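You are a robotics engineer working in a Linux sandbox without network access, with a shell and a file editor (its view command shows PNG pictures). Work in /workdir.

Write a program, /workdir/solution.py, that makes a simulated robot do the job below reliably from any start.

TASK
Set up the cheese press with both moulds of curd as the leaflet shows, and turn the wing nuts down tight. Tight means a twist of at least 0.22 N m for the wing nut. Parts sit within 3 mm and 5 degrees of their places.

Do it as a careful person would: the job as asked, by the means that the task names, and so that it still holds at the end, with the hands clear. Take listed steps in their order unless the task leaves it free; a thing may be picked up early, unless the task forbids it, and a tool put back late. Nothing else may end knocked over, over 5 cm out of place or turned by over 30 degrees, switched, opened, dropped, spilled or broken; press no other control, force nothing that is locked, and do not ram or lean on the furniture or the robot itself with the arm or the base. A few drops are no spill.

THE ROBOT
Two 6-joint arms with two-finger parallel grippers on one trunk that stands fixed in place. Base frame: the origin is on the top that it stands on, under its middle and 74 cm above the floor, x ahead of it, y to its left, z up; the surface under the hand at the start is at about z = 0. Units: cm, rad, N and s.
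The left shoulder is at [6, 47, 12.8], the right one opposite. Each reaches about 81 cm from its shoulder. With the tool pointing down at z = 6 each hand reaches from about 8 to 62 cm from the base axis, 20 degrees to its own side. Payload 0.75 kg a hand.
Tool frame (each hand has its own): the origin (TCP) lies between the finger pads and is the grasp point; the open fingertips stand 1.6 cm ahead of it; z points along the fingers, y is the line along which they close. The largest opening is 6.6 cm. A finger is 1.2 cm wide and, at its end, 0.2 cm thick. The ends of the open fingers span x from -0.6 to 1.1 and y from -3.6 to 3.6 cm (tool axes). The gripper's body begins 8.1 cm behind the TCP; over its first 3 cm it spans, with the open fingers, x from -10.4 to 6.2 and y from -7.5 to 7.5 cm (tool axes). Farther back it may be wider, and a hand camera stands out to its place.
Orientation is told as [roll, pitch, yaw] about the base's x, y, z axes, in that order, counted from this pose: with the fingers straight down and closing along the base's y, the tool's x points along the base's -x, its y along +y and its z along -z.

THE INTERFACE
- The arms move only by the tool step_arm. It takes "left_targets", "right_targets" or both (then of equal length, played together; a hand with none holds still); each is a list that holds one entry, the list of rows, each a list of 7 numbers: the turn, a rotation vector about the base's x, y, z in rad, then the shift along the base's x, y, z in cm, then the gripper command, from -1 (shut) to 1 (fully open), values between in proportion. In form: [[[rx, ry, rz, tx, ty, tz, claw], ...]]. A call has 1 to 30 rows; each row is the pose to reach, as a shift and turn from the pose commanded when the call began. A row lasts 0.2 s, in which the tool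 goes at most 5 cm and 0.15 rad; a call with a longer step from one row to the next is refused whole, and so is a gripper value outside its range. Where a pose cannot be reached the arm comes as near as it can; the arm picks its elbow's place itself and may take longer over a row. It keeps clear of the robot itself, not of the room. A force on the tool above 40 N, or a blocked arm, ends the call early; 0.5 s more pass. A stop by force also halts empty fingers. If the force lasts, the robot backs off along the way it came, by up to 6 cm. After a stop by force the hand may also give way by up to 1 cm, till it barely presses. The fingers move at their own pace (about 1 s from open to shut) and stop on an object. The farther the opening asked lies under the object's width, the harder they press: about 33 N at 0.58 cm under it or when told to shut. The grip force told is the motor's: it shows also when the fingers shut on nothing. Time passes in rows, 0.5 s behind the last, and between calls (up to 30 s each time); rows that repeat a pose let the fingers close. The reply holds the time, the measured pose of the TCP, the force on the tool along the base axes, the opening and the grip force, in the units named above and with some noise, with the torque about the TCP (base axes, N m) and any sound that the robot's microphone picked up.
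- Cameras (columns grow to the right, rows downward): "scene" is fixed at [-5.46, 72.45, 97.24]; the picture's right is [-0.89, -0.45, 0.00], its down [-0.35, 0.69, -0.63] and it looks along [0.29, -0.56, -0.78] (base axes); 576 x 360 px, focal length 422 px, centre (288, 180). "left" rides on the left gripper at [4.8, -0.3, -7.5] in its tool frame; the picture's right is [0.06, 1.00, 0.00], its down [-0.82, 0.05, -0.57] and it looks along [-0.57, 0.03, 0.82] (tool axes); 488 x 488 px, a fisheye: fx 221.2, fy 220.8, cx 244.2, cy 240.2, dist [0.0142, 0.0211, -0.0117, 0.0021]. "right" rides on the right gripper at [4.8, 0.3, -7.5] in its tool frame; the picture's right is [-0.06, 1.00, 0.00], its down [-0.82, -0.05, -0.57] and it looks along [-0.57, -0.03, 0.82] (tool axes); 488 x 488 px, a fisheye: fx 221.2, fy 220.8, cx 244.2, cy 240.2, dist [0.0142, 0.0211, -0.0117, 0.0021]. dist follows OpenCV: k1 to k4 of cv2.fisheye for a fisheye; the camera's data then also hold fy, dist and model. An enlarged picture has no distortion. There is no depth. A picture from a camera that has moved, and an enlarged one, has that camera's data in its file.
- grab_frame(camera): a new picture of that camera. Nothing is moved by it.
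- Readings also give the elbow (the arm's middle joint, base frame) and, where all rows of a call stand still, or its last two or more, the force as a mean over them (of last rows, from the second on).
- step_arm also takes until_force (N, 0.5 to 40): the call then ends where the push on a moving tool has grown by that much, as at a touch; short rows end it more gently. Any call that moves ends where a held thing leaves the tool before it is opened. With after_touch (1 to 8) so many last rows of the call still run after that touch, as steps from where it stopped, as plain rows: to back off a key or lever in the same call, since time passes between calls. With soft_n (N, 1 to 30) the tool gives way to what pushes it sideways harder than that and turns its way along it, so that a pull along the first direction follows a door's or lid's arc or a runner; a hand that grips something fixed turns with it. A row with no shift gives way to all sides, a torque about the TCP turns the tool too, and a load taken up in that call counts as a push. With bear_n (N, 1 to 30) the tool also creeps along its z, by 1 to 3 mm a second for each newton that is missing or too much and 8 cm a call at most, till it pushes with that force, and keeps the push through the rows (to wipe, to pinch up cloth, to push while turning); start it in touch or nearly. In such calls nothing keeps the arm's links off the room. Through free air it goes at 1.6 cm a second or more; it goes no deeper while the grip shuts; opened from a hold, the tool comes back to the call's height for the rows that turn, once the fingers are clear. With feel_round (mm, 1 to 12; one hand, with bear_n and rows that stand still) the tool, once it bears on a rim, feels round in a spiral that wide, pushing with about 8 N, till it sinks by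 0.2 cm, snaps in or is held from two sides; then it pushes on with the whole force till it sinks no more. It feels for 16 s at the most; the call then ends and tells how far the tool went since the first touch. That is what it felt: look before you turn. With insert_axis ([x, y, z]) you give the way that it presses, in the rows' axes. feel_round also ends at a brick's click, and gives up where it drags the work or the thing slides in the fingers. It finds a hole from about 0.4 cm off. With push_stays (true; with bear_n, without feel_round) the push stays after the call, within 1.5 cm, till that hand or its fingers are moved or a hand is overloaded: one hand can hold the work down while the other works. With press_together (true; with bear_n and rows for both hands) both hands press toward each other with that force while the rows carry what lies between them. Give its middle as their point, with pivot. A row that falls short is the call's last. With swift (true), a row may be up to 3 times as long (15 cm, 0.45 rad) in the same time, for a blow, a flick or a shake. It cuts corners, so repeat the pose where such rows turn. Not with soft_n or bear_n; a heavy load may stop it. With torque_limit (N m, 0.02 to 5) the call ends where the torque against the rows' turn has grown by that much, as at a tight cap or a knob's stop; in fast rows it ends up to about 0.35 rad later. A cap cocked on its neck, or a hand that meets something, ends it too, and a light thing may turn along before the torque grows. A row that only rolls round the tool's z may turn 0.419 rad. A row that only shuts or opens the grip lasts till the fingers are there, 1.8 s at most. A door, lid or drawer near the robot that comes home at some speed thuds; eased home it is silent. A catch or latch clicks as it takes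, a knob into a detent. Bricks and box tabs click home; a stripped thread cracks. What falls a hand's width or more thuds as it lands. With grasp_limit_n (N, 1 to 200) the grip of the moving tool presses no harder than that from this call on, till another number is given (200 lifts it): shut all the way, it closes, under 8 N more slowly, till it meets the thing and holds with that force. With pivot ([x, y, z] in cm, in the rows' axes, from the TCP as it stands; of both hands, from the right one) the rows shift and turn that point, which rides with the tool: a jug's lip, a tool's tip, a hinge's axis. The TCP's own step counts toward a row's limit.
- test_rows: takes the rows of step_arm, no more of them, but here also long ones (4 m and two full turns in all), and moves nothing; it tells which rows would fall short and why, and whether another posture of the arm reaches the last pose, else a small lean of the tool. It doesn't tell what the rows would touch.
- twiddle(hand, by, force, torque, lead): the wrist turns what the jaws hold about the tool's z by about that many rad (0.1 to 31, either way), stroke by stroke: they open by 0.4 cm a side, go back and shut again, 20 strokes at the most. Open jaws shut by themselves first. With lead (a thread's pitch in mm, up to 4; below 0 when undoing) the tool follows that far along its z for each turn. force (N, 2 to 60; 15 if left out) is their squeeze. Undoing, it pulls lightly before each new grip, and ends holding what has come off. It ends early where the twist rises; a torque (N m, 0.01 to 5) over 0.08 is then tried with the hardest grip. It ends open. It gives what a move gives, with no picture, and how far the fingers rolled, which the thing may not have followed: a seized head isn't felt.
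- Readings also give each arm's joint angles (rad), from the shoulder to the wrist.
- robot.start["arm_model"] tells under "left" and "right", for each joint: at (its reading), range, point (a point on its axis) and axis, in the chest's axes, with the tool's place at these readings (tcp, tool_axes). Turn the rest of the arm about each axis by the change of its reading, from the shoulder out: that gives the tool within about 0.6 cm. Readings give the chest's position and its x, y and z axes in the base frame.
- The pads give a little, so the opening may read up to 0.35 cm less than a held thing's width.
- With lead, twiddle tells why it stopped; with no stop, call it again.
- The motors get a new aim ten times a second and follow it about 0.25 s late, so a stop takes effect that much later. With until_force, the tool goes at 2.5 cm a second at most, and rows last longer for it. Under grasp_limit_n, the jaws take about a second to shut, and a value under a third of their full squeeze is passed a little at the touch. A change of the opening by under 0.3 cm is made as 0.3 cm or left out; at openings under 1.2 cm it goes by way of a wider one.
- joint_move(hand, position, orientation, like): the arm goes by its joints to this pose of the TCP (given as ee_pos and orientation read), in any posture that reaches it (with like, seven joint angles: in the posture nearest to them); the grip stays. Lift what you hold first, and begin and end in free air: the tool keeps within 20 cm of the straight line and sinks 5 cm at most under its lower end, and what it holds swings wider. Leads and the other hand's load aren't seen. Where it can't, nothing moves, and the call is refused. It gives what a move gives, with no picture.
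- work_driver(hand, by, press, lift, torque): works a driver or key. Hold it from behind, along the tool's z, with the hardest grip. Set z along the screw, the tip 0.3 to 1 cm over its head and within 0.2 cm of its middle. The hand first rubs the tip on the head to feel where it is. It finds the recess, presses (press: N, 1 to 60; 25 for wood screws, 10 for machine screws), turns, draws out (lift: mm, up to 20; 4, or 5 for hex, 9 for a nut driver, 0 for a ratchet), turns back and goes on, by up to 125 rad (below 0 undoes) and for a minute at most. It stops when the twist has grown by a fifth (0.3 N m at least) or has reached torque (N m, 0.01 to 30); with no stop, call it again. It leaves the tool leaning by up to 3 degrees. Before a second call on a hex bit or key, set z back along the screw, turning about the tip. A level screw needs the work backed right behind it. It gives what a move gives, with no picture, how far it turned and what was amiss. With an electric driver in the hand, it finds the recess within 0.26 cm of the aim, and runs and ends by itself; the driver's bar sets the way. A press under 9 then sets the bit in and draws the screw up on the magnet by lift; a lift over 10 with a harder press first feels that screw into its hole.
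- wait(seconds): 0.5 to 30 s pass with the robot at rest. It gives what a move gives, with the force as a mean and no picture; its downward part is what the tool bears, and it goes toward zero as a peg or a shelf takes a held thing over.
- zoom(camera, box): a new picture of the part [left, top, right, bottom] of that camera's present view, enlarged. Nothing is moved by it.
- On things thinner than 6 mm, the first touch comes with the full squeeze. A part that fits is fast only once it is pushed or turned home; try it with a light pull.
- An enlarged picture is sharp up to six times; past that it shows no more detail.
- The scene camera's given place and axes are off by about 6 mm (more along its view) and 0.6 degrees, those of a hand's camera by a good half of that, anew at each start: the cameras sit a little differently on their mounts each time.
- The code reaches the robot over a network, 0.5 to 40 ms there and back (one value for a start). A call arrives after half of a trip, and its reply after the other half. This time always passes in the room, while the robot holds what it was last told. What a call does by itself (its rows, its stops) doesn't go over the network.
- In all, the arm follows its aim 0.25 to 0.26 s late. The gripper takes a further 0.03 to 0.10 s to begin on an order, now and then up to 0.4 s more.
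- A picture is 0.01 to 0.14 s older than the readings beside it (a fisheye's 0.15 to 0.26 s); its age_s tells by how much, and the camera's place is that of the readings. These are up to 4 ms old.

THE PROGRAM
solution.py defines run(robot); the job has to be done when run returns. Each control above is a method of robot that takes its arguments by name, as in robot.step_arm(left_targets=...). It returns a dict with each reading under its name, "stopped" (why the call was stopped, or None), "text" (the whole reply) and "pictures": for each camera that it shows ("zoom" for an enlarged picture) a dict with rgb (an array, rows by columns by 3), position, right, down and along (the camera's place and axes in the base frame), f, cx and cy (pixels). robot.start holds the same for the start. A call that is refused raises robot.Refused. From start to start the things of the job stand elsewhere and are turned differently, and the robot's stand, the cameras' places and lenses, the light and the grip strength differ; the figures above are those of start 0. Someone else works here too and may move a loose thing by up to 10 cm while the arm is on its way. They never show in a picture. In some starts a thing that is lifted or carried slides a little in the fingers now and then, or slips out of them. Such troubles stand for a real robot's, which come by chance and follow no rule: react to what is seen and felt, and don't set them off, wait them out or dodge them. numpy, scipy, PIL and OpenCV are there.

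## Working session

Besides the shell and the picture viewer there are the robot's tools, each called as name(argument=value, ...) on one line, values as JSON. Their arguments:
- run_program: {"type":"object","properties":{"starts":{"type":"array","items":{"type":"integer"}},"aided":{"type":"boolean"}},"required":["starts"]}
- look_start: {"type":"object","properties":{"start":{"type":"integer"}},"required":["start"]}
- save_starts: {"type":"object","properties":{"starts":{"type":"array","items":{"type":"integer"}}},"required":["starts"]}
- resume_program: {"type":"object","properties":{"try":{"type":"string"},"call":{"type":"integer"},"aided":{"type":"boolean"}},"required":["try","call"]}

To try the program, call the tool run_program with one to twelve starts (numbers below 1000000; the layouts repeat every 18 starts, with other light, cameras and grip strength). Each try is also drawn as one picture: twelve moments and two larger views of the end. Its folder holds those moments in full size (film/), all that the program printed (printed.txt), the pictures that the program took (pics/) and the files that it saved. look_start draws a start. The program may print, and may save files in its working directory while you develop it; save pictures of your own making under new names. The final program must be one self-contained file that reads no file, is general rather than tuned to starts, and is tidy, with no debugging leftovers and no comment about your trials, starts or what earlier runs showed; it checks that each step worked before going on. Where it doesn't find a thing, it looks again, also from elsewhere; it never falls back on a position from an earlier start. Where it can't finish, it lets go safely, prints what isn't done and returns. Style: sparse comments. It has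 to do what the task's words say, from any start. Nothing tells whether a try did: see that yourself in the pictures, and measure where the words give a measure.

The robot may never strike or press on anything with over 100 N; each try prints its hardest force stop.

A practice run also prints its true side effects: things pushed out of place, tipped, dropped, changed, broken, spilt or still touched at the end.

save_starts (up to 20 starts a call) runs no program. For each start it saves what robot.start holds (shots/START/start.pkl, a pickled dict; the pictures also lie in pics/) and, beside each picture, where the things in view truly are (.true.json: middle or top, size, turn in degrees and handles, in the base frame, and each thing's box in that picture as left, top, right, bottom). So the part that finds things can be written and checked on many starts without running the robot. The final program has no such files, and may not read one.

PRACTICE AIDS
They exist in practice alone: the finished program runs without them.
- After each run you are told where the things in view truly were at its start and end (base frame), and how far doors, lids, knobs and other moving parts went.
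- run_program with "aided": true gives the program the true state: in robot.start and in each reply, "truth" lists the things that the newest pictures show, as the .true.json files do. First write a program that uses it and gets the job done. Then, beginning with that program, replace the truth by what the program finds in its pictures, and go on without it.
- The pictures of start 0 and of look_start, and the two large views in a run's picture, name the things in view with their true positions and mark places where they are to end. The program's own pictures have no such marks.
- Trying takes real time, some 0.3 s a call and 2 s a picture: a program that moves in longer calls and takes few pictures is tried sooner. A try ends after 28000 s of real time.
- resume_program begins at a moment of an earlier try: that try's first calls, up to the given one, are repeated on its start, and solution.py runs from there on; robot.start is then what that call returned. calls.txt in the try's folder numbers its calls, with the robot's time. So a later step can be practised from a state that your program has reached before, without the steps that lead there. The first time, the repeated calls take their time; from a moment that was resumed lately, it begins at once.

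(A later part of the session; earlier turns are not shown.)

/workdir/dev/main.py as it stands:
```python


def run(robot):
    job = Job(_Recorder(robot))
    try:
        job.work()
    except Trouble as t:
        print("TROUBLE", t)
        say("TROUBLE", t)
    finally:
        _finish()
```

View /workdir/tmp/a.png

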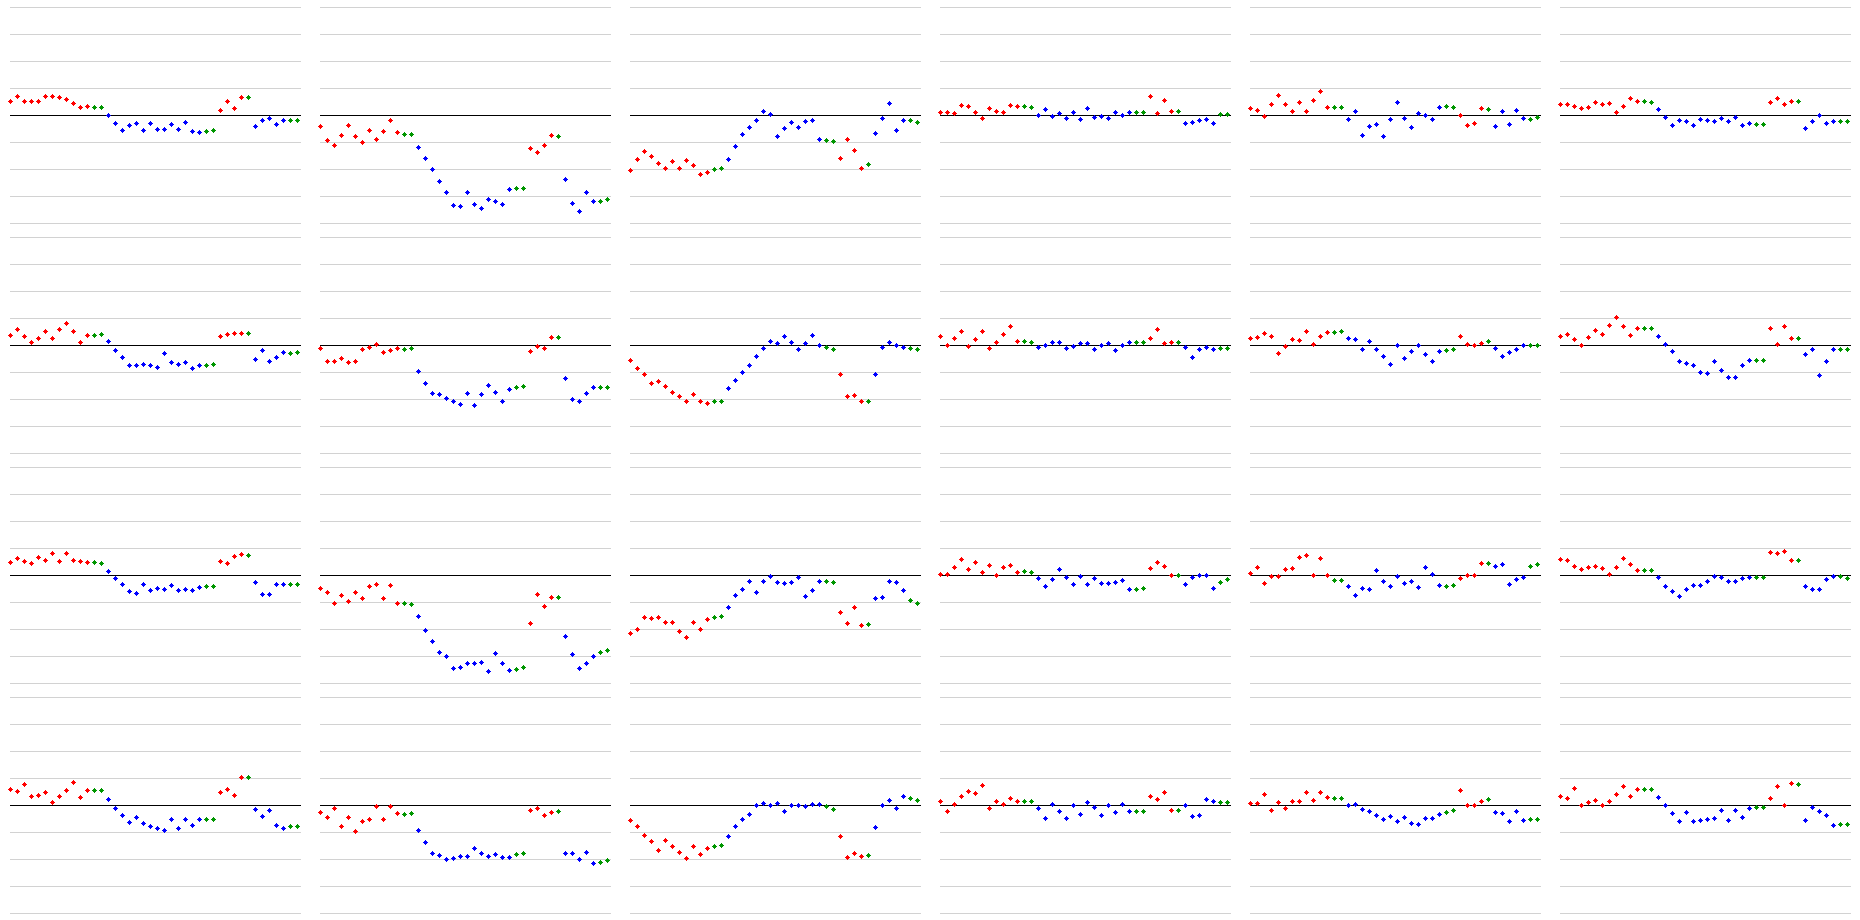

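```bash
cd /workdir && wc -l src/*.py dev/*.py && cat build.sh && cat src/a_base.py src/b_shapes.py
```

```text
   136 src/a_base.py
   191 src/b_shapes.py
   135 src/c_vision.py
   212 src/d_arm.py
   152 src/e_find.py
   116 src/f_plan.py
   166 src/g_bench.py
   217 src/h_job.py
    77 dev/c1.py
    59 dev/c2.py
    23 dev/c3.py
    57 dev/cal1.py
    41 dev/cal2.py
    10 dev/cal3.py
    35 dev/cal4.py
    24 dev/cal5.py
    69 dev/core0.py
    53 dev/debug.py
     6 dev/ed.py
     8 dev/fake.py
    28 dev/geo1.py
    11 dev/main.py
    54 dev/off.py
    53 dev/t1.py
    24 dev/t10.py
    14 dev/t11.py
    12 dev/t12.py
    12 dev/t13.py
    16 dev/t14.py
    15 dev/t2.py
    34 dev/t3.py
    12 dev/t4.py
    31 dev/t5.py
    51 dev/t6.py
    10 dev/t7.py
    10 dev/t8.py
    14 dev/t9.py
    23 dev/x1.py
    31 dev/x2.py
    34 dev/x3.py
    22 dev/x_kin.py
    44 dev/x_lib.py
  2342 total
#!/bin/bash
cd /workdir && cat src/*.py dev/debug.py ${1:-dev/main.py} > solution.py && python -c "exec(open('solution.py').read())" && wc -l solution.py
"""Assemble the cheese press with two arms, guided by the hand cameras."""
import collections
import functools
import itertools

import cv2
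import numpy as np
from scipy.spatial import ConvexHull
from scipy.spatial.transform import Rotation

inv, norm, rad = np.linalg.inv, np.linalg.norm, np.radians
UP = np.array([0.0, 0.0, 1.0])


class Trouble(Exception):
    """A step did not work; it may be tried again."""


# ---------------------------------------------------------------- poses

def turn(v):
    return Rotation.from_rotvec(v).as_matrix()


def frame(p=(0, 0, 0), v=(0, 0, 0)):
    T = np.eye(4)
    T[:3, :3], T[:3, 3] = turn(v), p
    return T


def flat(x, y, z=0.0, yaw=0.0):
    return frame((x, y, z), (0, 0, yaw))


def apply(T, P):
    return np.asarray(P) @ T[:3, :3].T + T[:3, 3]


def nudged(T, d):
    """T turned about its own origin by d[:3] and shifted by d[3:], in base axes."""
    N = T.copy()
    N[:3, :3] = turn(d[:3]) @ T[:3, :3]
    N[:3, 3] += d[3:]
    return N


def shifted(T, d):
    return nudged(T, np.r_[0, 0, 0, d])


def gap(A, B):
    """The nudge that takes B to A."""
    return np.r_[Rotation.from_matrix(A[:3, :3] @ B[:3, :3].T).as_rotvec(), A[:3, 3] - B[:3, 3]]


def yaw_of(T):
    return np.arctan2(T[1, 0], T[0, 0])


def tilt_of(T):
    return np.arccos(np.clip(T[2, 2], -1, 1))


def wrap(a, period=2 * np.pi):
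    return (a + period / 2) % period - period / 2


def hand_pose(p, yaw, lean=0.0):
    """Fingers down, turned by yaw and leaning about their closing line, away from the camera."""
    return frame(p, (0, 0, yaw)) @ frame(v=(0, np.pi - lean, 0))


def jacobian(f, n, h=1e-5):
    f0 = f(np.zeros(n))
    return f0, np.stack([(f(h * e) - f0) / h for e in np.eye(n)], -1)


class Chain:
    """Kinematics of one arm."""
    JOINTS = [0, 1, 3, 4, 5, 6]

    def __init__(self, model, chest):
        self.chest = frame(chest)
        self.at, self.range, self.points, axes = (
            np.array(model[k], float)[self.JOINTS] for k in ("at", "range", "point", "axis"))
        self.axes = axes / norm(axes, axis=1, keepdims=True)
        self.tool = frame(model["tcp"], Rotation.from_matrix(np.array(model["tool_axes"]).T).as_rotvec())
        self.shoulder = apply(self.chest, self.points[1])

    def links(self, q):
        """The tool's pose, and each joint's axis and a point on it."""
        T, axes, points = self.chest, [], []
        for R, w, p in zip(turn(self.axes * (q - self.at)[:, None]), self.axes, self.points):
            axes.append(T[:3, :3] @ w)
            points.append(apply(T, p))
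            step = np.eye(4)
            step[:3, :3], step[:3, 3] = R, p - R @ p
            T = T @ step
        return T @ self.tool, np.array(axes), np.array(points)

    def pose(self, q):
        return self.links(q)[0]

    def motion(self, q):
        T, axes, points = self.links(q)
        return T, np.r_[axes.T, np.cross(axes, T[:3, 3] - points).T]

    def refine(self, T, q):
        for _ in range(14):
            A, J = self.motion(q)
            d = gap(T, A)
            if norm(d) < 1e-4:
                return q
            step = np.linalg.lstsq(J, d, rcond=1e-5)[0]
            q = q + step * min(1, 0.5 / np.abs(step).max())
        return None

    def solve(self, T):
        """Joint angles for T with the elbow up and the wrist unflipped, or None."""
        wrist = apply(T, apply(inv(self.tool), self.points[4])) - self.shoulder
        upper, fore = (norm(self.points[b] - self.points[a]) for a, b in ((1, 2), (2, 4)))
        span = norm(wrist)
        if span > 0.995 * (upper + fore):
            return None
        bend = np.arccos(np.clip((span ** 2 - upper ** 2 - fore ** 2) / (2 * upper * fore), -1, 1))
        bearing = np.arctan2(wrist[1], wrist[0])
        raised = np.arctan2(norm(wrist[:2]), wrist[2]) - bend / 2
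        roll = wrap(np.arctan2(-T[0, 1], T[1, 1]) - bearing)
        q = np.array([bearing * np.sign(self.axes[0, 2]), raised, bend, 0, np.pi - raised - bend, 0])
        q[4] -= np.arcsin(np.clip(T[:2, 2] @ wrist[:2] / norm(wrist[:2]), -1, 1))
        q[5] = roll * np.sign(self.axes[5] @ -self.tool[:3, 2])
        q = self.refine(T, q)
        return q if q is not None and q[2] > 0 else None

    def within(self, q, margin=0.06):
        return bool(np.all(q > self.range[:, 0] + margin) and np.all(q < self.range[:, 1] - margin))


# ---------------------------------------------------------------- shapes

class Solid:
    """A convex body."""

    def __init__(self, corners):
        self.corners = np.array(corners, float)
        self.planes = np.unique(ConvexHull(self.corners).equations.round(5), axis=0)
        self.middle = (self.corners.min(0) + self.corners.max(0)) / 2
        self.radius = norm(self.corners - self.middle, axis=1).max()

    def outside(self, P):
        """About how far each point lies outside."""
        return (P @ self.planes[:, :3].T + self.planes[:, 3]).max(-1)

    def maybe_hides(self, eye, P):
        rays = P - eye
        return norm(np.cross(rays, self.middle - eye), axis=1) < (self.radius + 0.5) * norm(rays, axis=1)

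    def hides(self, eye, P, grow):
        a = self.planes[:, :3] @ eye + self.planes[:, 3] - grow
        b = P @ self.planes[:, :3].T + self.planes[:, 3] - grow
        t = a / np.where(np.abs(a - b) < 1e-9, 1e-9, a - b)
        enter = np.where(b < a, t, 0).max(1).clip(0)
        leave = np.where(b < a, 1, t).min(1).clip(None, 1)
        return enter < leave

    def shell(self, pitch):
        """Points spread over the surface."""
        low, high = self.corners.min(0), self.corners.max(0)
        P = grid(*(np.linspace(a, b, int((b - a) / pitch) + 2) for a, b in zip(low, high)))
        for _ in range(3):
            out = P @ self.planes[:, :3].T + self.planes[:, 3]
            P = P - out.max(1).clip(0)[:, None] * self.planes[out.argmax(1), :3]
        return P[self.outside(P) > -0.3]


def grid(*ranges):
    return np.stack(np.meshgrid(*ranges, indexing="ij"), -1).reshape(-1, len(ranges)).astype(float)


def block(x, y, z):
    """A box; a single number stands for a span to both sides."""
    return Solid(grid(*((-s, s) if np.isscalar(s) else s for s in (x, y, z))))


def drum(r, z0, z1, at=(0, 0), top=None):
    a = np.arange(20) * np.pi / 10
    return Solid([(at[0] + s * np.cos(t), at[1] + s * np.sin(t), z) for t in a for s, z in ((r, z0), (top or r, z1))])


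def line(a, b, n):
    """Points on an edge, each with the edge's direction and whether it is told by hue alone."""
    a, b = np.array(a, float), np.array(b, float)
    t = (np.arange(n)[:, None] + 0.75) / (n + 0.5)
    return np.c_[a + t * (b - a), np.tile((b - a) / norm(b - a), (n, 1)), np.zeros(n)]


def circle(r, z, n, at=(0, 0)):
    a = (np.arange(n) + 0.5) * 2 * np.pi / n
    return np.c_[at[0] + r * np.cos(a), at[1] + r * np.sin(a), np.full(n, z), -np.sin(a), np.cos(a), 0 * a, 0 * a]


def oblong(x, y, z, nx, ny, corner=0.2):
    return np.vstack([line((corner - x, s * y, z), (x - corner, s * y, z), nx) for s in (1, -1)]
                     + [line((s * x, corner - y, z), (s * x, y - corner, z), ny) for s in (1, -1)])


def by_hue(edge):
    return edge + (0, 0, 0, 0, 0, 0, 1)


class Shape:
    """What is known of a thing: sharp edges, round sides, solid bulk, points that show its colour.

    A rim is a rounded edge, which shows only as a silhouette.
    """

    def __init__(self, name, edges, solids, sides=(), skin=None, colour=None, period=None, rim=None):
        self.name, self.edges, self.solids, self.sides = name, np.vstack(edges), solids, sides
        self.skin = None if skin is None else skin[:, :3]
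        self.colour, self.period, self.rim = colour, period, rim
        self.shell = np.vstack([s.shell(max(0.6, s.radius / 14)) for s in solids] or [self.edges[:, :3]])
        self.radius, self.height = norm(self.shell[:, :2], axis=1).max(), self.shell[:, 2].max()
        self.middle = UP * self.height / 2

    def outline(self, eye):
        """The edge points that can be seen from eye, in the thing's own frame."""
        parts = [self.edges]
        if self.rim is not None:
            out = np.cross(self.rim[:, 3:6], UP)
            parts.append(self.rim[np.sum(out * self.rim[:, :3], 1) * np.sum(out * (eye - self.rim[:, :3]), 1) < 0])
        for at, r, z0, z1, n in self.sides:
            d = eye[:2] - at
            if norm(d) > r * 1.2:
                for a in np.arctan2(d[1], d[0]) + np.arccos(r / norm(d)) * np.array([1, -1]):
                    x, y = at[0] + r * np.cos(a), at[1] + r * np.sin(a)
                    parts.append(line((x, y, z0), (x, y, z1), n))
        E = np.vstack(parts)
        for solid in self.solids:
            E = E[~solid.hides(eye, E[:, :3], -0.025)]
        return E


AXIS = (0.0, 0.0)
RODS, RINGS = ((10.8, 0.0), (-10.8, 0.0)), ((3.9, 0.0), (-3.9, 0.0))
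BASE_TOP, SHOULDER, ROD_TIP = 2.38, 14.3, 16.12

PRESS = Shape(
    "press",
    [oblong(13, 7, BASE_TOP, 32, 18), oblong(13, 7, 0, 16, 8), oblong(8.68, 5.18, BASE_TOP, 16, 9)]
    + [circle(0.3, ROD_TIP, 12, at) for at in RODS] + [circle(0.4, ROD_TIP - 0.23, 8, at) for at in RODS],
    [block(13, 7, (0, BASE_TOP))] + [drum(0.59, BASE_TOP, SHOULDER, at) for at in RODS]
    + [drum(0.39, SHOULDER, ROD_TIP - 0.23, at) for at in RODS]
    + [drum(0.39, ROD_TIP - 0.23, ROD_TIP, at, 0.3) for at in RODS],
    [(at, 0.6, 4.5, SHOULDER - 0.3, 14) for at in RODS] + [(at, 0.4, SHOULDER + 0.4, ROD_TIP - 0.3, 4) for at in RODS],
    oblong(12, 6, BASE_TOP, 12, 6), "wood", np.pi)

PAN = Shape(
    "whey pan",
    [by_hue(oblong(8.48, 4.98, 0.05, 30, 24, 0.6))] + [circle(r, 0.65, 30, at) for at in RINGS for r in (3.05, 3.35)],
    [block(8.48, (s * 4.72, s * 4.96), (0, 2.3)) for s in (1, -1)]
    + [block((s * 8.22, s * 8.48), 4.96, (0, 2.3)) for s in (1, -1)] + [block(8.48, 4.96, (0, 0.3))],
    (), np.vstack([oblong(8.2, 4.7, 1.5, 8, 5), oblong(8.5, 5, 1.5, 8, 5)]), "blue", np.pi,
    by_hue(oblong(8.48, 4.98, 2.32, 30, 24, 0.6)))

MOULD = Shape(
    "mould", [circle(2.89, 5.13, 40), circle(2.6, 5.13, 28), circle(2.9, 0.08, 32)], [drum(2.88, 0.05, 5.13)],
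    [(AXIS, 2.9, 0.5, 4.7, 8)], circle(0.9, 5.13, 10), "curd")

FOLLOWER = Shape(
    "follower", [circle(2.5, 1.12, 40), circle(1.39, 3.87, 28), circle(2.5, 0.03, 32)],
    [drum(2.5, 0, 1.12), drum(1.39, 1.12, 3.87)], [(AXIS, 1.39, 1.5, 3.6, 6)],
    np.vstack([circle(0.8, 3.87, 8), circle(2, 1.12, 12)]), "wood")

BAR = Shape(
    "bar", [oblong(12.98, 1.79, 1.96, 36, 7), oblong(12.98, 1.79, 0.05, 20, 4)] + [circle(0.68, 1.94, 12, at) for at in RODS],
    [block(12.98, 1.79, (0, 1.96))], (), oblong(9, 0.9, 1.96, 10, 1), "wood", np.pi)

SPRING = Shape(
    "spring", [circle(1.07, 2.66, 28), circle(0.685, 2.66, 16), circle(1.07, 0.3, 20)], [drum(1.07, 0.3, 2.66)],
    [(AXIS, 1.07, 0.5, 2.45, 8)], np.vstack([circle(0.87, 2.66, 8), circle(1.08, 1.5, 16)]), "red")

COLLAR = Shape(
    "collar", [circle(1.275, 0.97, 32), circle(0.46, 0.97, 14), circle(1.275, 0.02, 24)], [drum(1.275, 0, 0.97)],
    [(AXIS, 1.275, 0, 0.97, 2)], np.vstack([circle(0.87, 0.97, 8), circle(1.28, 0.5, 16)]), "brass")

WING = ((0.79, 1.24), (1.17, 2.45), (1.9, 2.45), (2.16, 2.12), (2.16, 0.9), (0.92, 0.27))
NUT = Shape(
    "wing nut",
    [circle(0.92, 1.24, 22), circle(0.425, 1.24, 16), circle(0.92, 0.03, 14)]
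    + [line((s * a[0], y, a[1]), (s * b[0], y, b[1]), n) for s in (1, -1) for y in (0.215, -0.215)
       for a, b, n in zip(WING, WING[1:], (3, 3, 1, 2, 2))],
    [drum(0.92, 0, 1.24)] + [Solid([(s * x, y, z) for x, z in WING for y in (0.215, -0.215)]) for s in (1, -1)],
    [(AXIS, 0.92, 0, 1.24, 2)], circle(0.68, 1.24, 10), "grey", np.pi)


def on_card(u, v):
    return u, -9.65 + v * 0.451, v * 0.892


CARD = Shape(
    "leaflet",
    [line(on_card(-21, v), on_card(21, v), n) for v, n in ((0, 30), (14, 12), (29.7, 30))]
    + [line(on_card(s * u, 0.8), on_card(s * u, v), n) for s in (1, -1)
       for u, v, n in ((4.05, 26.6, 7), (12.15, 26.6, 7), (21, 29.7, 24))],
    [Solid([(x, y, z) for x in (21, -21) for y, z in ((-9.65, 0), (3.75, 26.5), (9.65, 0))])])

FINGERTIP = 1.66
RAIL = block((-2.3, 2.7), 7.5, (-10.6, -8))
HAND = [RAIL, Solid([(x, s * y, z) for x, y in ((2.7, 7.5), (4.6, 4)) for s in (1, -1) for z in (-10.6, -8.8)]),
        block((2.7, 6.2), 1.6, (-10, -7.7)), block((-10.5, -2.3), 2.6, (-14.6, -9.6)), drum(4.5, -24, -10.6)]


@functools.lru_cache(64)
def fingers(width):
    """The two fingers in the tool's frame."""
    sections = ((FINGERTIP, -0.25, 0.85, 0.2), (-1, -0.8, 1.45, 1.25), (-5, -2, 2.5, 3.0), (-8, -2, 2.5, 3.4))
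    return [Solid([(x, side * (width / 2 + y), z) for z, *xs, thick in sections for x in xs for y in (0, thick)])
            for side in (1, -1)]


def finger_outline(width):
    y, edges = width / 2, []
    for s in (1, -1):
        edges += [line((0.82, s * y, FINGERTIP), (-0.2, s * y, FINGERTIP), 10),
                  line((-0.2, s * y, FINGERTIP), (-0.78, s * y, -2), 16),
                  line((0.82, s * (y + 0.07), FINGERTIP), (1.37, s * (y + 1.19), -1), 12)]
    return Shape("fingers", edges, [])
```

```bash
cd /workdir && cat src/c_vision.py src/d_arm.py
```

```text
# ---------------------------------------------------------------- vision

class Picture:
    def __init__(self, data):
        self.rgb = cv2.GaussianBlur(data["rgb"].astype(np.float32), (0, 0), 0.6)
        self.focal = np.array([data["f"], data.get("fy", data["f"])])
        self.centre = np.array([data["cx"], data["cy"]])
        self.dist = data.get("dist")
        axes = np.column_stack([data["right"], data["down"], data["along"]])
        self.told = frame(data["position"], Rotation.from_matrix(axes).as_rotvec())
        self.pose = self.told
        self.blockers = []
        self.tensors = {}

    def pixel(self, P):
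        """Where points in the camera's own frame show."""
        if self.dist is None:
            return P[..., :2] / np.maximum(P[..., 2:], 1e-3) * self.focal + self.centre
        r = norm(P[..., :2], axis=-1, keepdims=True) + 1e-9
        t = np.arctan2(r, P[..., 2:])
        return P[..., :2] / r * t * np.polyval([*self.dist[::-1], 1], t * t) * self.focal + self.centre

    def project(self, P):
        return self.pixel(apply(inv(self.pose), P))

    def shows(self, uv, margin=4):
        ok = np.all((uv > margin) & (uv < np.array(self.rgb.shape[1::-1]) - margin), -1)
        if self.dist is not None:
            ok &= norm(uv - self.centre, axis=-1) < 1.08 * self.focal[0]
        return ok

    def clear(self, P, others=(), margin=0.08):
        """Which points are in view, with no finger or other thing before them."""
        ok = self.shows(self.project(P))
        for pose, solids in itertools.chain(self.blockers, others):
            back = inv(pose)
            eye, local = apply(back, self.pose[:3, 3]), apply(back, P)
            for solid in solids:
                near = np.flatnonzero(ok & solid.maybe_hides(eye, local))
                L = local[near]
                ok[near] = ~solid.hides(eye, L, margin) | (solid.outside(L) < margin) & ~solid.hides(eye, L, -0.025)
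        return ok

    def outline(self, shape, pose, others=()):
        E = shape.outline(apply(inv(pose), self.pose[:3, 3]))
        return E[self.clear(apply(pose, E[:, :3]), others)]

    def normals(self, E, pose):
        """The pixel of each edge point and the edge's normal there."""
        uv = self.project(apply(pose, E[:, :3]))
        t = self.project(apply(pose, E[:, :3] + 0.01 * E[:, 3:6])) - uv
        return uv, t[:, ::-1] * (-1, 1) / (norm(t, axis=1, keepdims=True) + 1e-12)

    def scale(self, point):
        """Pixels for one cm at that point."""
        P = apply(inv(self.pose), point)
        return self.focal[0] / (norm(P) if self.dist is not None else max(P[2], 1.0))

    @staticmethod
    def sample(image, uv):
        uv = (uv - 0.5).astype(np.float32)
        return cv2.remap(image, uv[..., 0], uv[..., 1], cv2.INTER_LINEAR, borderMode=cv2.BORDER_REPLICATE)

    def find_edges(self, uv, n, reach, hue):
        """The likeliest edge along each normal: its offset in pixels and a weight."""
        s = np.arange(-np.ceil(reach) - 1, np.ceil(reach) + 1.1, 0.5)
        path, along = uv[:, None] + s[None, :, None] * n[:, None], (n[:, ::-1] * (1, -1))[:, None]
        colours = sum(self.sample(self.rgb, path + k * along) for k in (-1.2, 0, 1.2)) / 3
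        colours[hue] = 150 * (colours[hue] + 30) / (colours[hue].mean(2, keepdims=True) + 30)
        slope = norm(colours[:, 2:] - colours[:, :-2], axis=2)
        a, b, c, s = slope[:, :-2], slope[:, 1:-1], slope[:, 2:], s[2:-2]
        strength = b / (colours[:, 2:-2].mean(2) + 60)
        merit = np.where((b >= a) & (b > c), strength / (strength + 0.06) * np.exp(-0.7 * (s / reach) ** 2), 0)
        i, j = np.arange(len(uv)), merit.argmax(1)
        offset = s[j] + 0.25 * (a - c)[i, j] / np.minimum((a - 2 * b + c)[i, j], -1e-6)
        return offset, np.where(merit[i, j] > 0, np.clip((strength[i, j] - 0.015) / 0.05, 0, 1), 0)

    def tensor(self, blur):
        """The local direction of edges, whatever their contrast."""
        blur = float(np.clip(2 ** (np.round(2 * np.log2(blur)) / 2), 0.7, 8))
        if blur not in self.tensors:
            image = np.log(cv2.GaussianBlur(self.rgb, (0, 0), 0.5 * blur) + 40)
            gx, gy = (cv2.Sobel(image, cv2.CV_32F, *d, scale=max(1, blur / 2) / 8) for d in ((1, 0), (0, 1)))
            xx, yy, xy = (cv2.GaussianBlur(p.sum(2), (0, 0), 0.6 * blur) for p in (gx * gx, gy * gy, gx * gy))
            self.tensors[blur] = np.dstack([xx - yy, 2 * xy]) / (xx + yy + 8e-4)[..., None]
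        return self.tensors[blur]

    def match(self, shape, pose, nudges, blur, others=()):
        """How well the picture's edges run along the shape's, for each nudge of its pose."""
        E = self.outline(shape, pose, others)
        if len(E) < 8:
            return np.full(len(nudges), -1.0)
        E = E[::len(E) // 100 + 1]
        R, back = turn(nudges[:, :3]) @ pose[:3, :3], inv(self.pose)
        P, Q = (apply(back, np.einsum("kij,nj->kni", R, L) + (pose[:3, 3] + nudges[:, 3:])[:, None])
                for L in (E[:, :3], E[:, :3] + 0.01 * E[:, 3:6]))
        uv = self.pixel(P)
        t = self.pixel(Q) - uv
        t /= norm(t, axis=2, keepdims=True) + 1e-12
        S = self.sample(self.tensor(blur), uv)
        return ((S[..., 0] * (t[..., 1] ** 2 - t[..., 0] ** 2) - S[..., 1] * 2 * t[..., 0] * t[..., 1])
                * self.shows(uv)).mean(1)


WIDE, NEAR = (14, 12, 10, 8, 6, 4, 3, 2.5, 2, 1.5, 1.5), (6, 4, 3, 2.5, 2, 1.5, 1.5)


def fit(picture, shape, pose, spread, reaches=NEAR, others=()):
    """Fit a pose to the picture's edges. spread is the covariance of the nudge that is allowed.

    Gives the pose, its covariance, the share of the visible outline that was found, and that outline's size.
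    """
    start, prior, cov, share, E = pose, inv(spread), spread, 0.0, []
    grain = max(1.0, (picture.focal[0] / 221) ** 0.5)
    for reach in np.array(reaches) * grain:
        E = picture.outline(shape, pose, others)
        if len(E) < 8:
            return pose, spread, 0.0, len(E)
        uv, n = picture.normals(E, pose)
        offset, weight = picture.find_edges(uv, n, reach, E[:, 6] > 0)
        _, J = jacobian(lambda d: (picture.project(apply(nudged(pose, d), E[:, :3])) * n).sum(1), 6)
        d, drift = np.zeros(6), gap(pose, start)
        for width in (0.6, 0.4, 0.3, 0.25):
            w = weight / (1 + ((J @ d - offset) / (width * reach)) ** 2) ** 1.5 / (0.45 * reach) ** 2
            cov = inv(J.T @ (J * w[:, None]) + prior)
            d = cov @ (J.T @ (w * offset) - prior @ drift)
        pose = nudged(pose, d)
        share = np.mean((np.abs(J @ d - offset) < 0.7 * grain) & (weight > 0.1))
    return pose, cov, share, len(E)


def spread_of(angles, lengths):
    return np.diag(np.r_[rad(np.broadcast_to(angles, 3)), np.broadcast_to(lengths, 3)] ** 2)


# ---------------------------------------------------------------- arms

class Arm:
    """One arm, in true coordinates: the readings corrected by the errors that calibration finds."""
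    # Joint zeros, tilt and shift of the arm's base, turn and shift of the camera on its mount.
    ERRORS = np.r_[rad([2, 1.5, 1.5, 3.5, 2.5, 2]), rad([0.6] * 2), [0.6] * 3, rad([0.4] * 3), [0.35] * 3]
    JERK = np.array([3, 5, 6, 3.5, 4, 3]) * 1e-3

    def __init__(self, rig, side):
        self.rig, self.side, self.sign = rig, side, 1 if side == "left" else -1
        self.chain = Chain(rig.reply["arm_model"][side], rig.reply["chest position"])
        self.errors = np.zeros(len(self.ERRORS))
        self.play = np.array([5.5, 11, 10, 3, 4, 5]) * 1e-3
        self.slack, self.strain, self.claw = np.zeros(6), np.zeros(6), 1.0
        self.load, self.hold, self.stopped = None, None, None
        self.read()
        self.eye = inv(self.chain.pose(self.q)) @ Picture(rig.reply["pictures"][side]).told

    def read(self):
        told = {key[len(self.side) + 1:]: v for key, v in self.rig.reply.items() if key.startswith(self.side + "_")}
        tool = frame(told["ee_pos"], Rotation.from_euler("xyz", told["orientation"]).as_rotvec()) @ frame(v=(0, np.pi, 0))
        angles = np.array(told["joint angles"])[Chain.JOINTS]
        pose, J = self.chain.motion(angles)
        weights = 1 / np.r_[[0.001] * 3, [0.007] * 3]
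        J, miss = J * weights[:, None], gap(tool, pose) * weights
        self.q = angles + np.linalg.solve(J.T @ J + np.eye(6) / 0.0008 ** 2, J.T @ miss)
        self.width, self.force, self.torque = told["grip_width"], np.array(told["wrist_force"]), np.array(told["torque"])

    def footing(self, errors):
        return frame(self.chain.shoulder + errors[8:11], (*errors[6:8], 0)) @ frame(-self.chain.shoulder)

    def tool(self, q, errors=None):
        errors = self.errors if errors is None else errors
        return self.footing(errors) @ self.chain.pose(q + errors[:6])

    def camera(self, q, errors=None):
        errors = self.errors if errors is None else errors
        return self.tool(q, errors) @ self.eye @ frame(errors[14:], errors[11:14])

    @property
    def pose(self):
        return self.tool(self.q)

    def solve(self, T, near=None, margin=0.06):
        """The readings at which the tool truly has pose T, or None."""
        T = inv(self.footing(self.errors)) @ T
        q = self.chain.solve(T) if near is None else self.chain.refine(T, near + self.errors[:6])
        if q is None:
            return None
        q = q - self.errors[:6]
        return q if self.chain.within(q, margin) and min(q[2], q[2] + self.errors[2]) > 0.2 + 2 * margin else None

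    def call(self, name, turned=0.0, **options):
        """Work one of the robot's controls; turned is the change of the joints' aims."""
        before, self.rig.reply = self.q, getattr(self.rig.robot, name)(**options)
        for arm in self.rig.arms:
            arm.read()
        self.stopped = self.rig.reply["stopped"]
        behind = self.slack + turned - (self.q - before)
        self.slack = np.clip(behind, -self.play, self.play)
        self.strain = self.strain + behind - self.slack
        return not self.stopped

    def aim(self, turns, **options):
        """Send the joints' aims through these changes, a row each."""
        start = self.q + self.slack
        base = self.chain.pose(start)
        rows = [[*map(float, gap(self.chain.pose(start + d), base)), self.claw] for d in turns]
        return self.call("step_arm", turns[-1], **{self.side + "_targets": [rows]}, **options)

    def follow(self, path, speed=4.0, **options):
        """Go through the joint angles of path, leading each joint by its friction. False if stopped."""
        knots = np.vstack([self.q, path])
        poses = [self.chain.pose(q) for q in knots]
        steps = np.array([gap(b, a) for a, b in zip(poses, poses[1:])])
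        length = np.r_[0, np.cumsum(np.maximum(norm(steps[:, 3:], axis=1) / speed, norm(steps[:, :3], axis=1) / 0.11) + 1e-6)]
        n = int(np.ceil(length[-1]))
        marks = np.linspace(0, 1, n + 1) if n < 4 else np.cumsum(np.r_[0, 0.5, np.ones(n - 1), 0.5]) / n
        qs = np.column_stack([np.interp(marks * length[-1], length, column) for column in knots.T])
        for first in range(1, len(qs), 28):
            lead, turns = self.slack, []
            for before, q in zip(qs[first - 1:], qs[first:first + 28]):
                lead = np.clip(lead + 6 * (q - before), -self.play, self.play)
                turns.append(q + lead - self.q - self.slack)
            if not self.aim(turns + turns[-1:] * (first + 28 >= len(qs)), **options):
                return False
        return True

    def straight(self, goal, start=None):
        """Joint angles along the straight line to goal, or None."""
        q = self.q if start is None else start
        begin, path = self.tool(q), []
        way = gap(goal, begin)
        for t in np.linspace(0, 1, int(max(norm(way[3:]) / 1.5, norm(way[:3]) / 0.1)) + 2)[1:]:
            q = self.solve(nudged(begin, t * way), q, 0.01)
            if q is None:
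                return None
            path.append(q)

    def move(self, goal, **options):
        path = self.straight(goal)
        if path is None:
            raise Trouble("a pose is out of reach")
        return self.follow(path, **options)

    def settle(self, goal, within=0.06, point=(0, 0, 0), tries=8):
        """Bring a point of the tool to its place in small steps, each with the joints that jerk it least."""
        offset, scale = frame(point), np.r_[[0.008] * 3, within, within, 2 * within]
        for _ in range(tries):
            here = self.pose @ offset
            miss = gap(goal @ offset, here) / scale
            if max(norm(miss[:3]) / 1.5, norm(miss[3:5]), abs(miss[5])) < 1:
                return True
            J = jacobian(lambda d: gap(self.tool(self.q + d) @ offset, here), 6)[1] / scale[:, None]
            options = []
            for used in itertools.product((False, True), repeat=6):
                if any(used):
                    A, step = J * used, np.zeros(6)
                    step = np.linalg.solve(A.T @ A + np.eye(6) * 300, A.T @ miss)
                    options.append((np.sum((miss - J @ step) ** 2) + 0.3 * np.sum((A * self.JERK) ** 2), step))
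            step = min(options, key=lambda option: option[0])[1]
            self.aim([np.where(step != 0, step + np.sign(step) * self.play - self.slack, 0)] * 2)
        return False

    def grip(self, width, limit=None):
        self.claw = float(np.clip(width / 3.3 - 1, -1, 1))
        self.aim([np.zeros(6)] * 3, **({"grasp_limit_n": limit} if limit else {}))

    def feel_play(self):
        """Measure how far friction lets each joint trail its aim."""
        swing, lost = np.array([0.04, 0.05, 0.05, 0.04, 0.04, 0.05]), []
        for sign in (-0.5, -0.5, 1, -1, 1, -1):
            before = self.q
            self.aim([sign * swing / 2, sign * swing, sign * swing])
            lost.append(swing - sign * (self.q - before))
        self.play = np.clip(0.375 * np.mean(lost[2:], 0) + 0.25 * self.play, 0.002, 0.025)
        self.slack = -self.play

    def look(self, at=None, span=None):
        """A picture of the hand's camera, or an enlarged one of span cm round a point."""
        if at is None:
            data = self.rig.robot.grab_frame(camera=self.side)["pictures"][self.side]
        else:
            lens = self.rig.lenses[self.side]
            lens.pose = self.camera(self.q)
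            half, size = np.clip(span * lens.scale(at) / 2, 41, 115), np.array(lens.rgb.shape[1::-1])
            middle = np.clip(lens.project(at), half, size - half)
            box = [*map(float, middle - half), *map(float, middle + half)]
            data = self.rig.robot.zoom(camera=self.side, box=box)["pictures"]["zoom"]
        picture = Picture(data)
        picture.arm, picture.width = self, self.width
        picture.q = self.chain.refine(picture.told @ inv(self.eye), self.q)
        if picture.q is None:
            picture.q = self.q
        return self.locate(picture)

    def locate(self, picture):
        picture.pose, picture.tool = self.camera(picture.q), self.tool(picture.q)
        picture.blockers = [(picture.tool, fingers(round(picture.width, 1)) + [RAIL])]
        return picture


class Rig:
    """The robot, and the fit of both arms' errors and the press's place to all that the cameras saw."""

    def __init__(self, robot):
        self.robot, self.reply = robot, robot.start
        self.lenses = {side: Picture(robot.start["pictures"][side]) for side in ("left", "right")}
        self.arms = [Arm(self, side) for side in self.lenses]
        self.spread = np.r_[Arm.ERRORS, Arm.ERRORS, 30, 30, 1]
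        self.guess, self.state = np.zeros(len(self.spread)), np.zeros(len(self.spread))
        self.cov, self.sightings = np.diag(self.spread ** 2), []

    @property
    def press(self):
        return flat(*self.state[-3:-1], 0, self.state[-1])

    def assume(self, pose):
        self.guess[-3:] = self.state[-3:] = pose[0, 3], pose[1, 3], yaw_of(pose)

    def share(self, arm):
        n = len(Arm.ERRORS)
        return np.r_[np.arange(n) + n * self.arms.index(arm), -3, -2, -1]

    def expect(self, arm, q, thing, x):
        """Where the press or the fingers should stand as the camera sees it."""
        pose = flat(*x[-3:-1], 0, x[-1]) if thing is PRESS else arm.tool(q, x[:-3])
        return inv(arm.camera(q, x[:-3])) @ pose

    def note(self, picture, thing, pose, cov):
        self.sightings.append(dict(arm=picture.arm, q=picture.q, thing=thing, camera=picture.pose, pose=pose, at=None,
                                   white=np.linalg.cholesky(inv(cov + spread_of(0.04, 0.02))).T))
        for _ in range(4):
            A, b = np.diag(self.spread ** -2.0), (self.guess - self.state) / self.spread ** 2
            for s in self.sightings:
                part = self.share(s["arm"])
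                x = self.state[part]
                if s["at"] is None or np.abs((x - s["at"]) / self.spread[part]).max() > 0.25:
                    s["at"] = x
                    s["miss"], s["J"] = jacobian(lambda d: s["white"] @ gap(
                        s["pose"], s["camera"] @ self.expect(s["arm"], s["q"], s["thing"], x + d)), len(x))
                miss = s["miss"] + s["J"] @ (x - s["at"])
                weight = 1 / (1 + miss @ miss / 40) if s is not self.sightings[-1] or _ else 1
                A[np.ix_(part, part)] += weight * s["J"].T @ s["J"]
                b[part] -= weight * s["J"].T @ miss
            self.cov = inv(A)
            self.state = self.state + self.cov @ b
        for arm in self.arms:
            arm.errors = self.state[self.share(arm)[:-3]]
```

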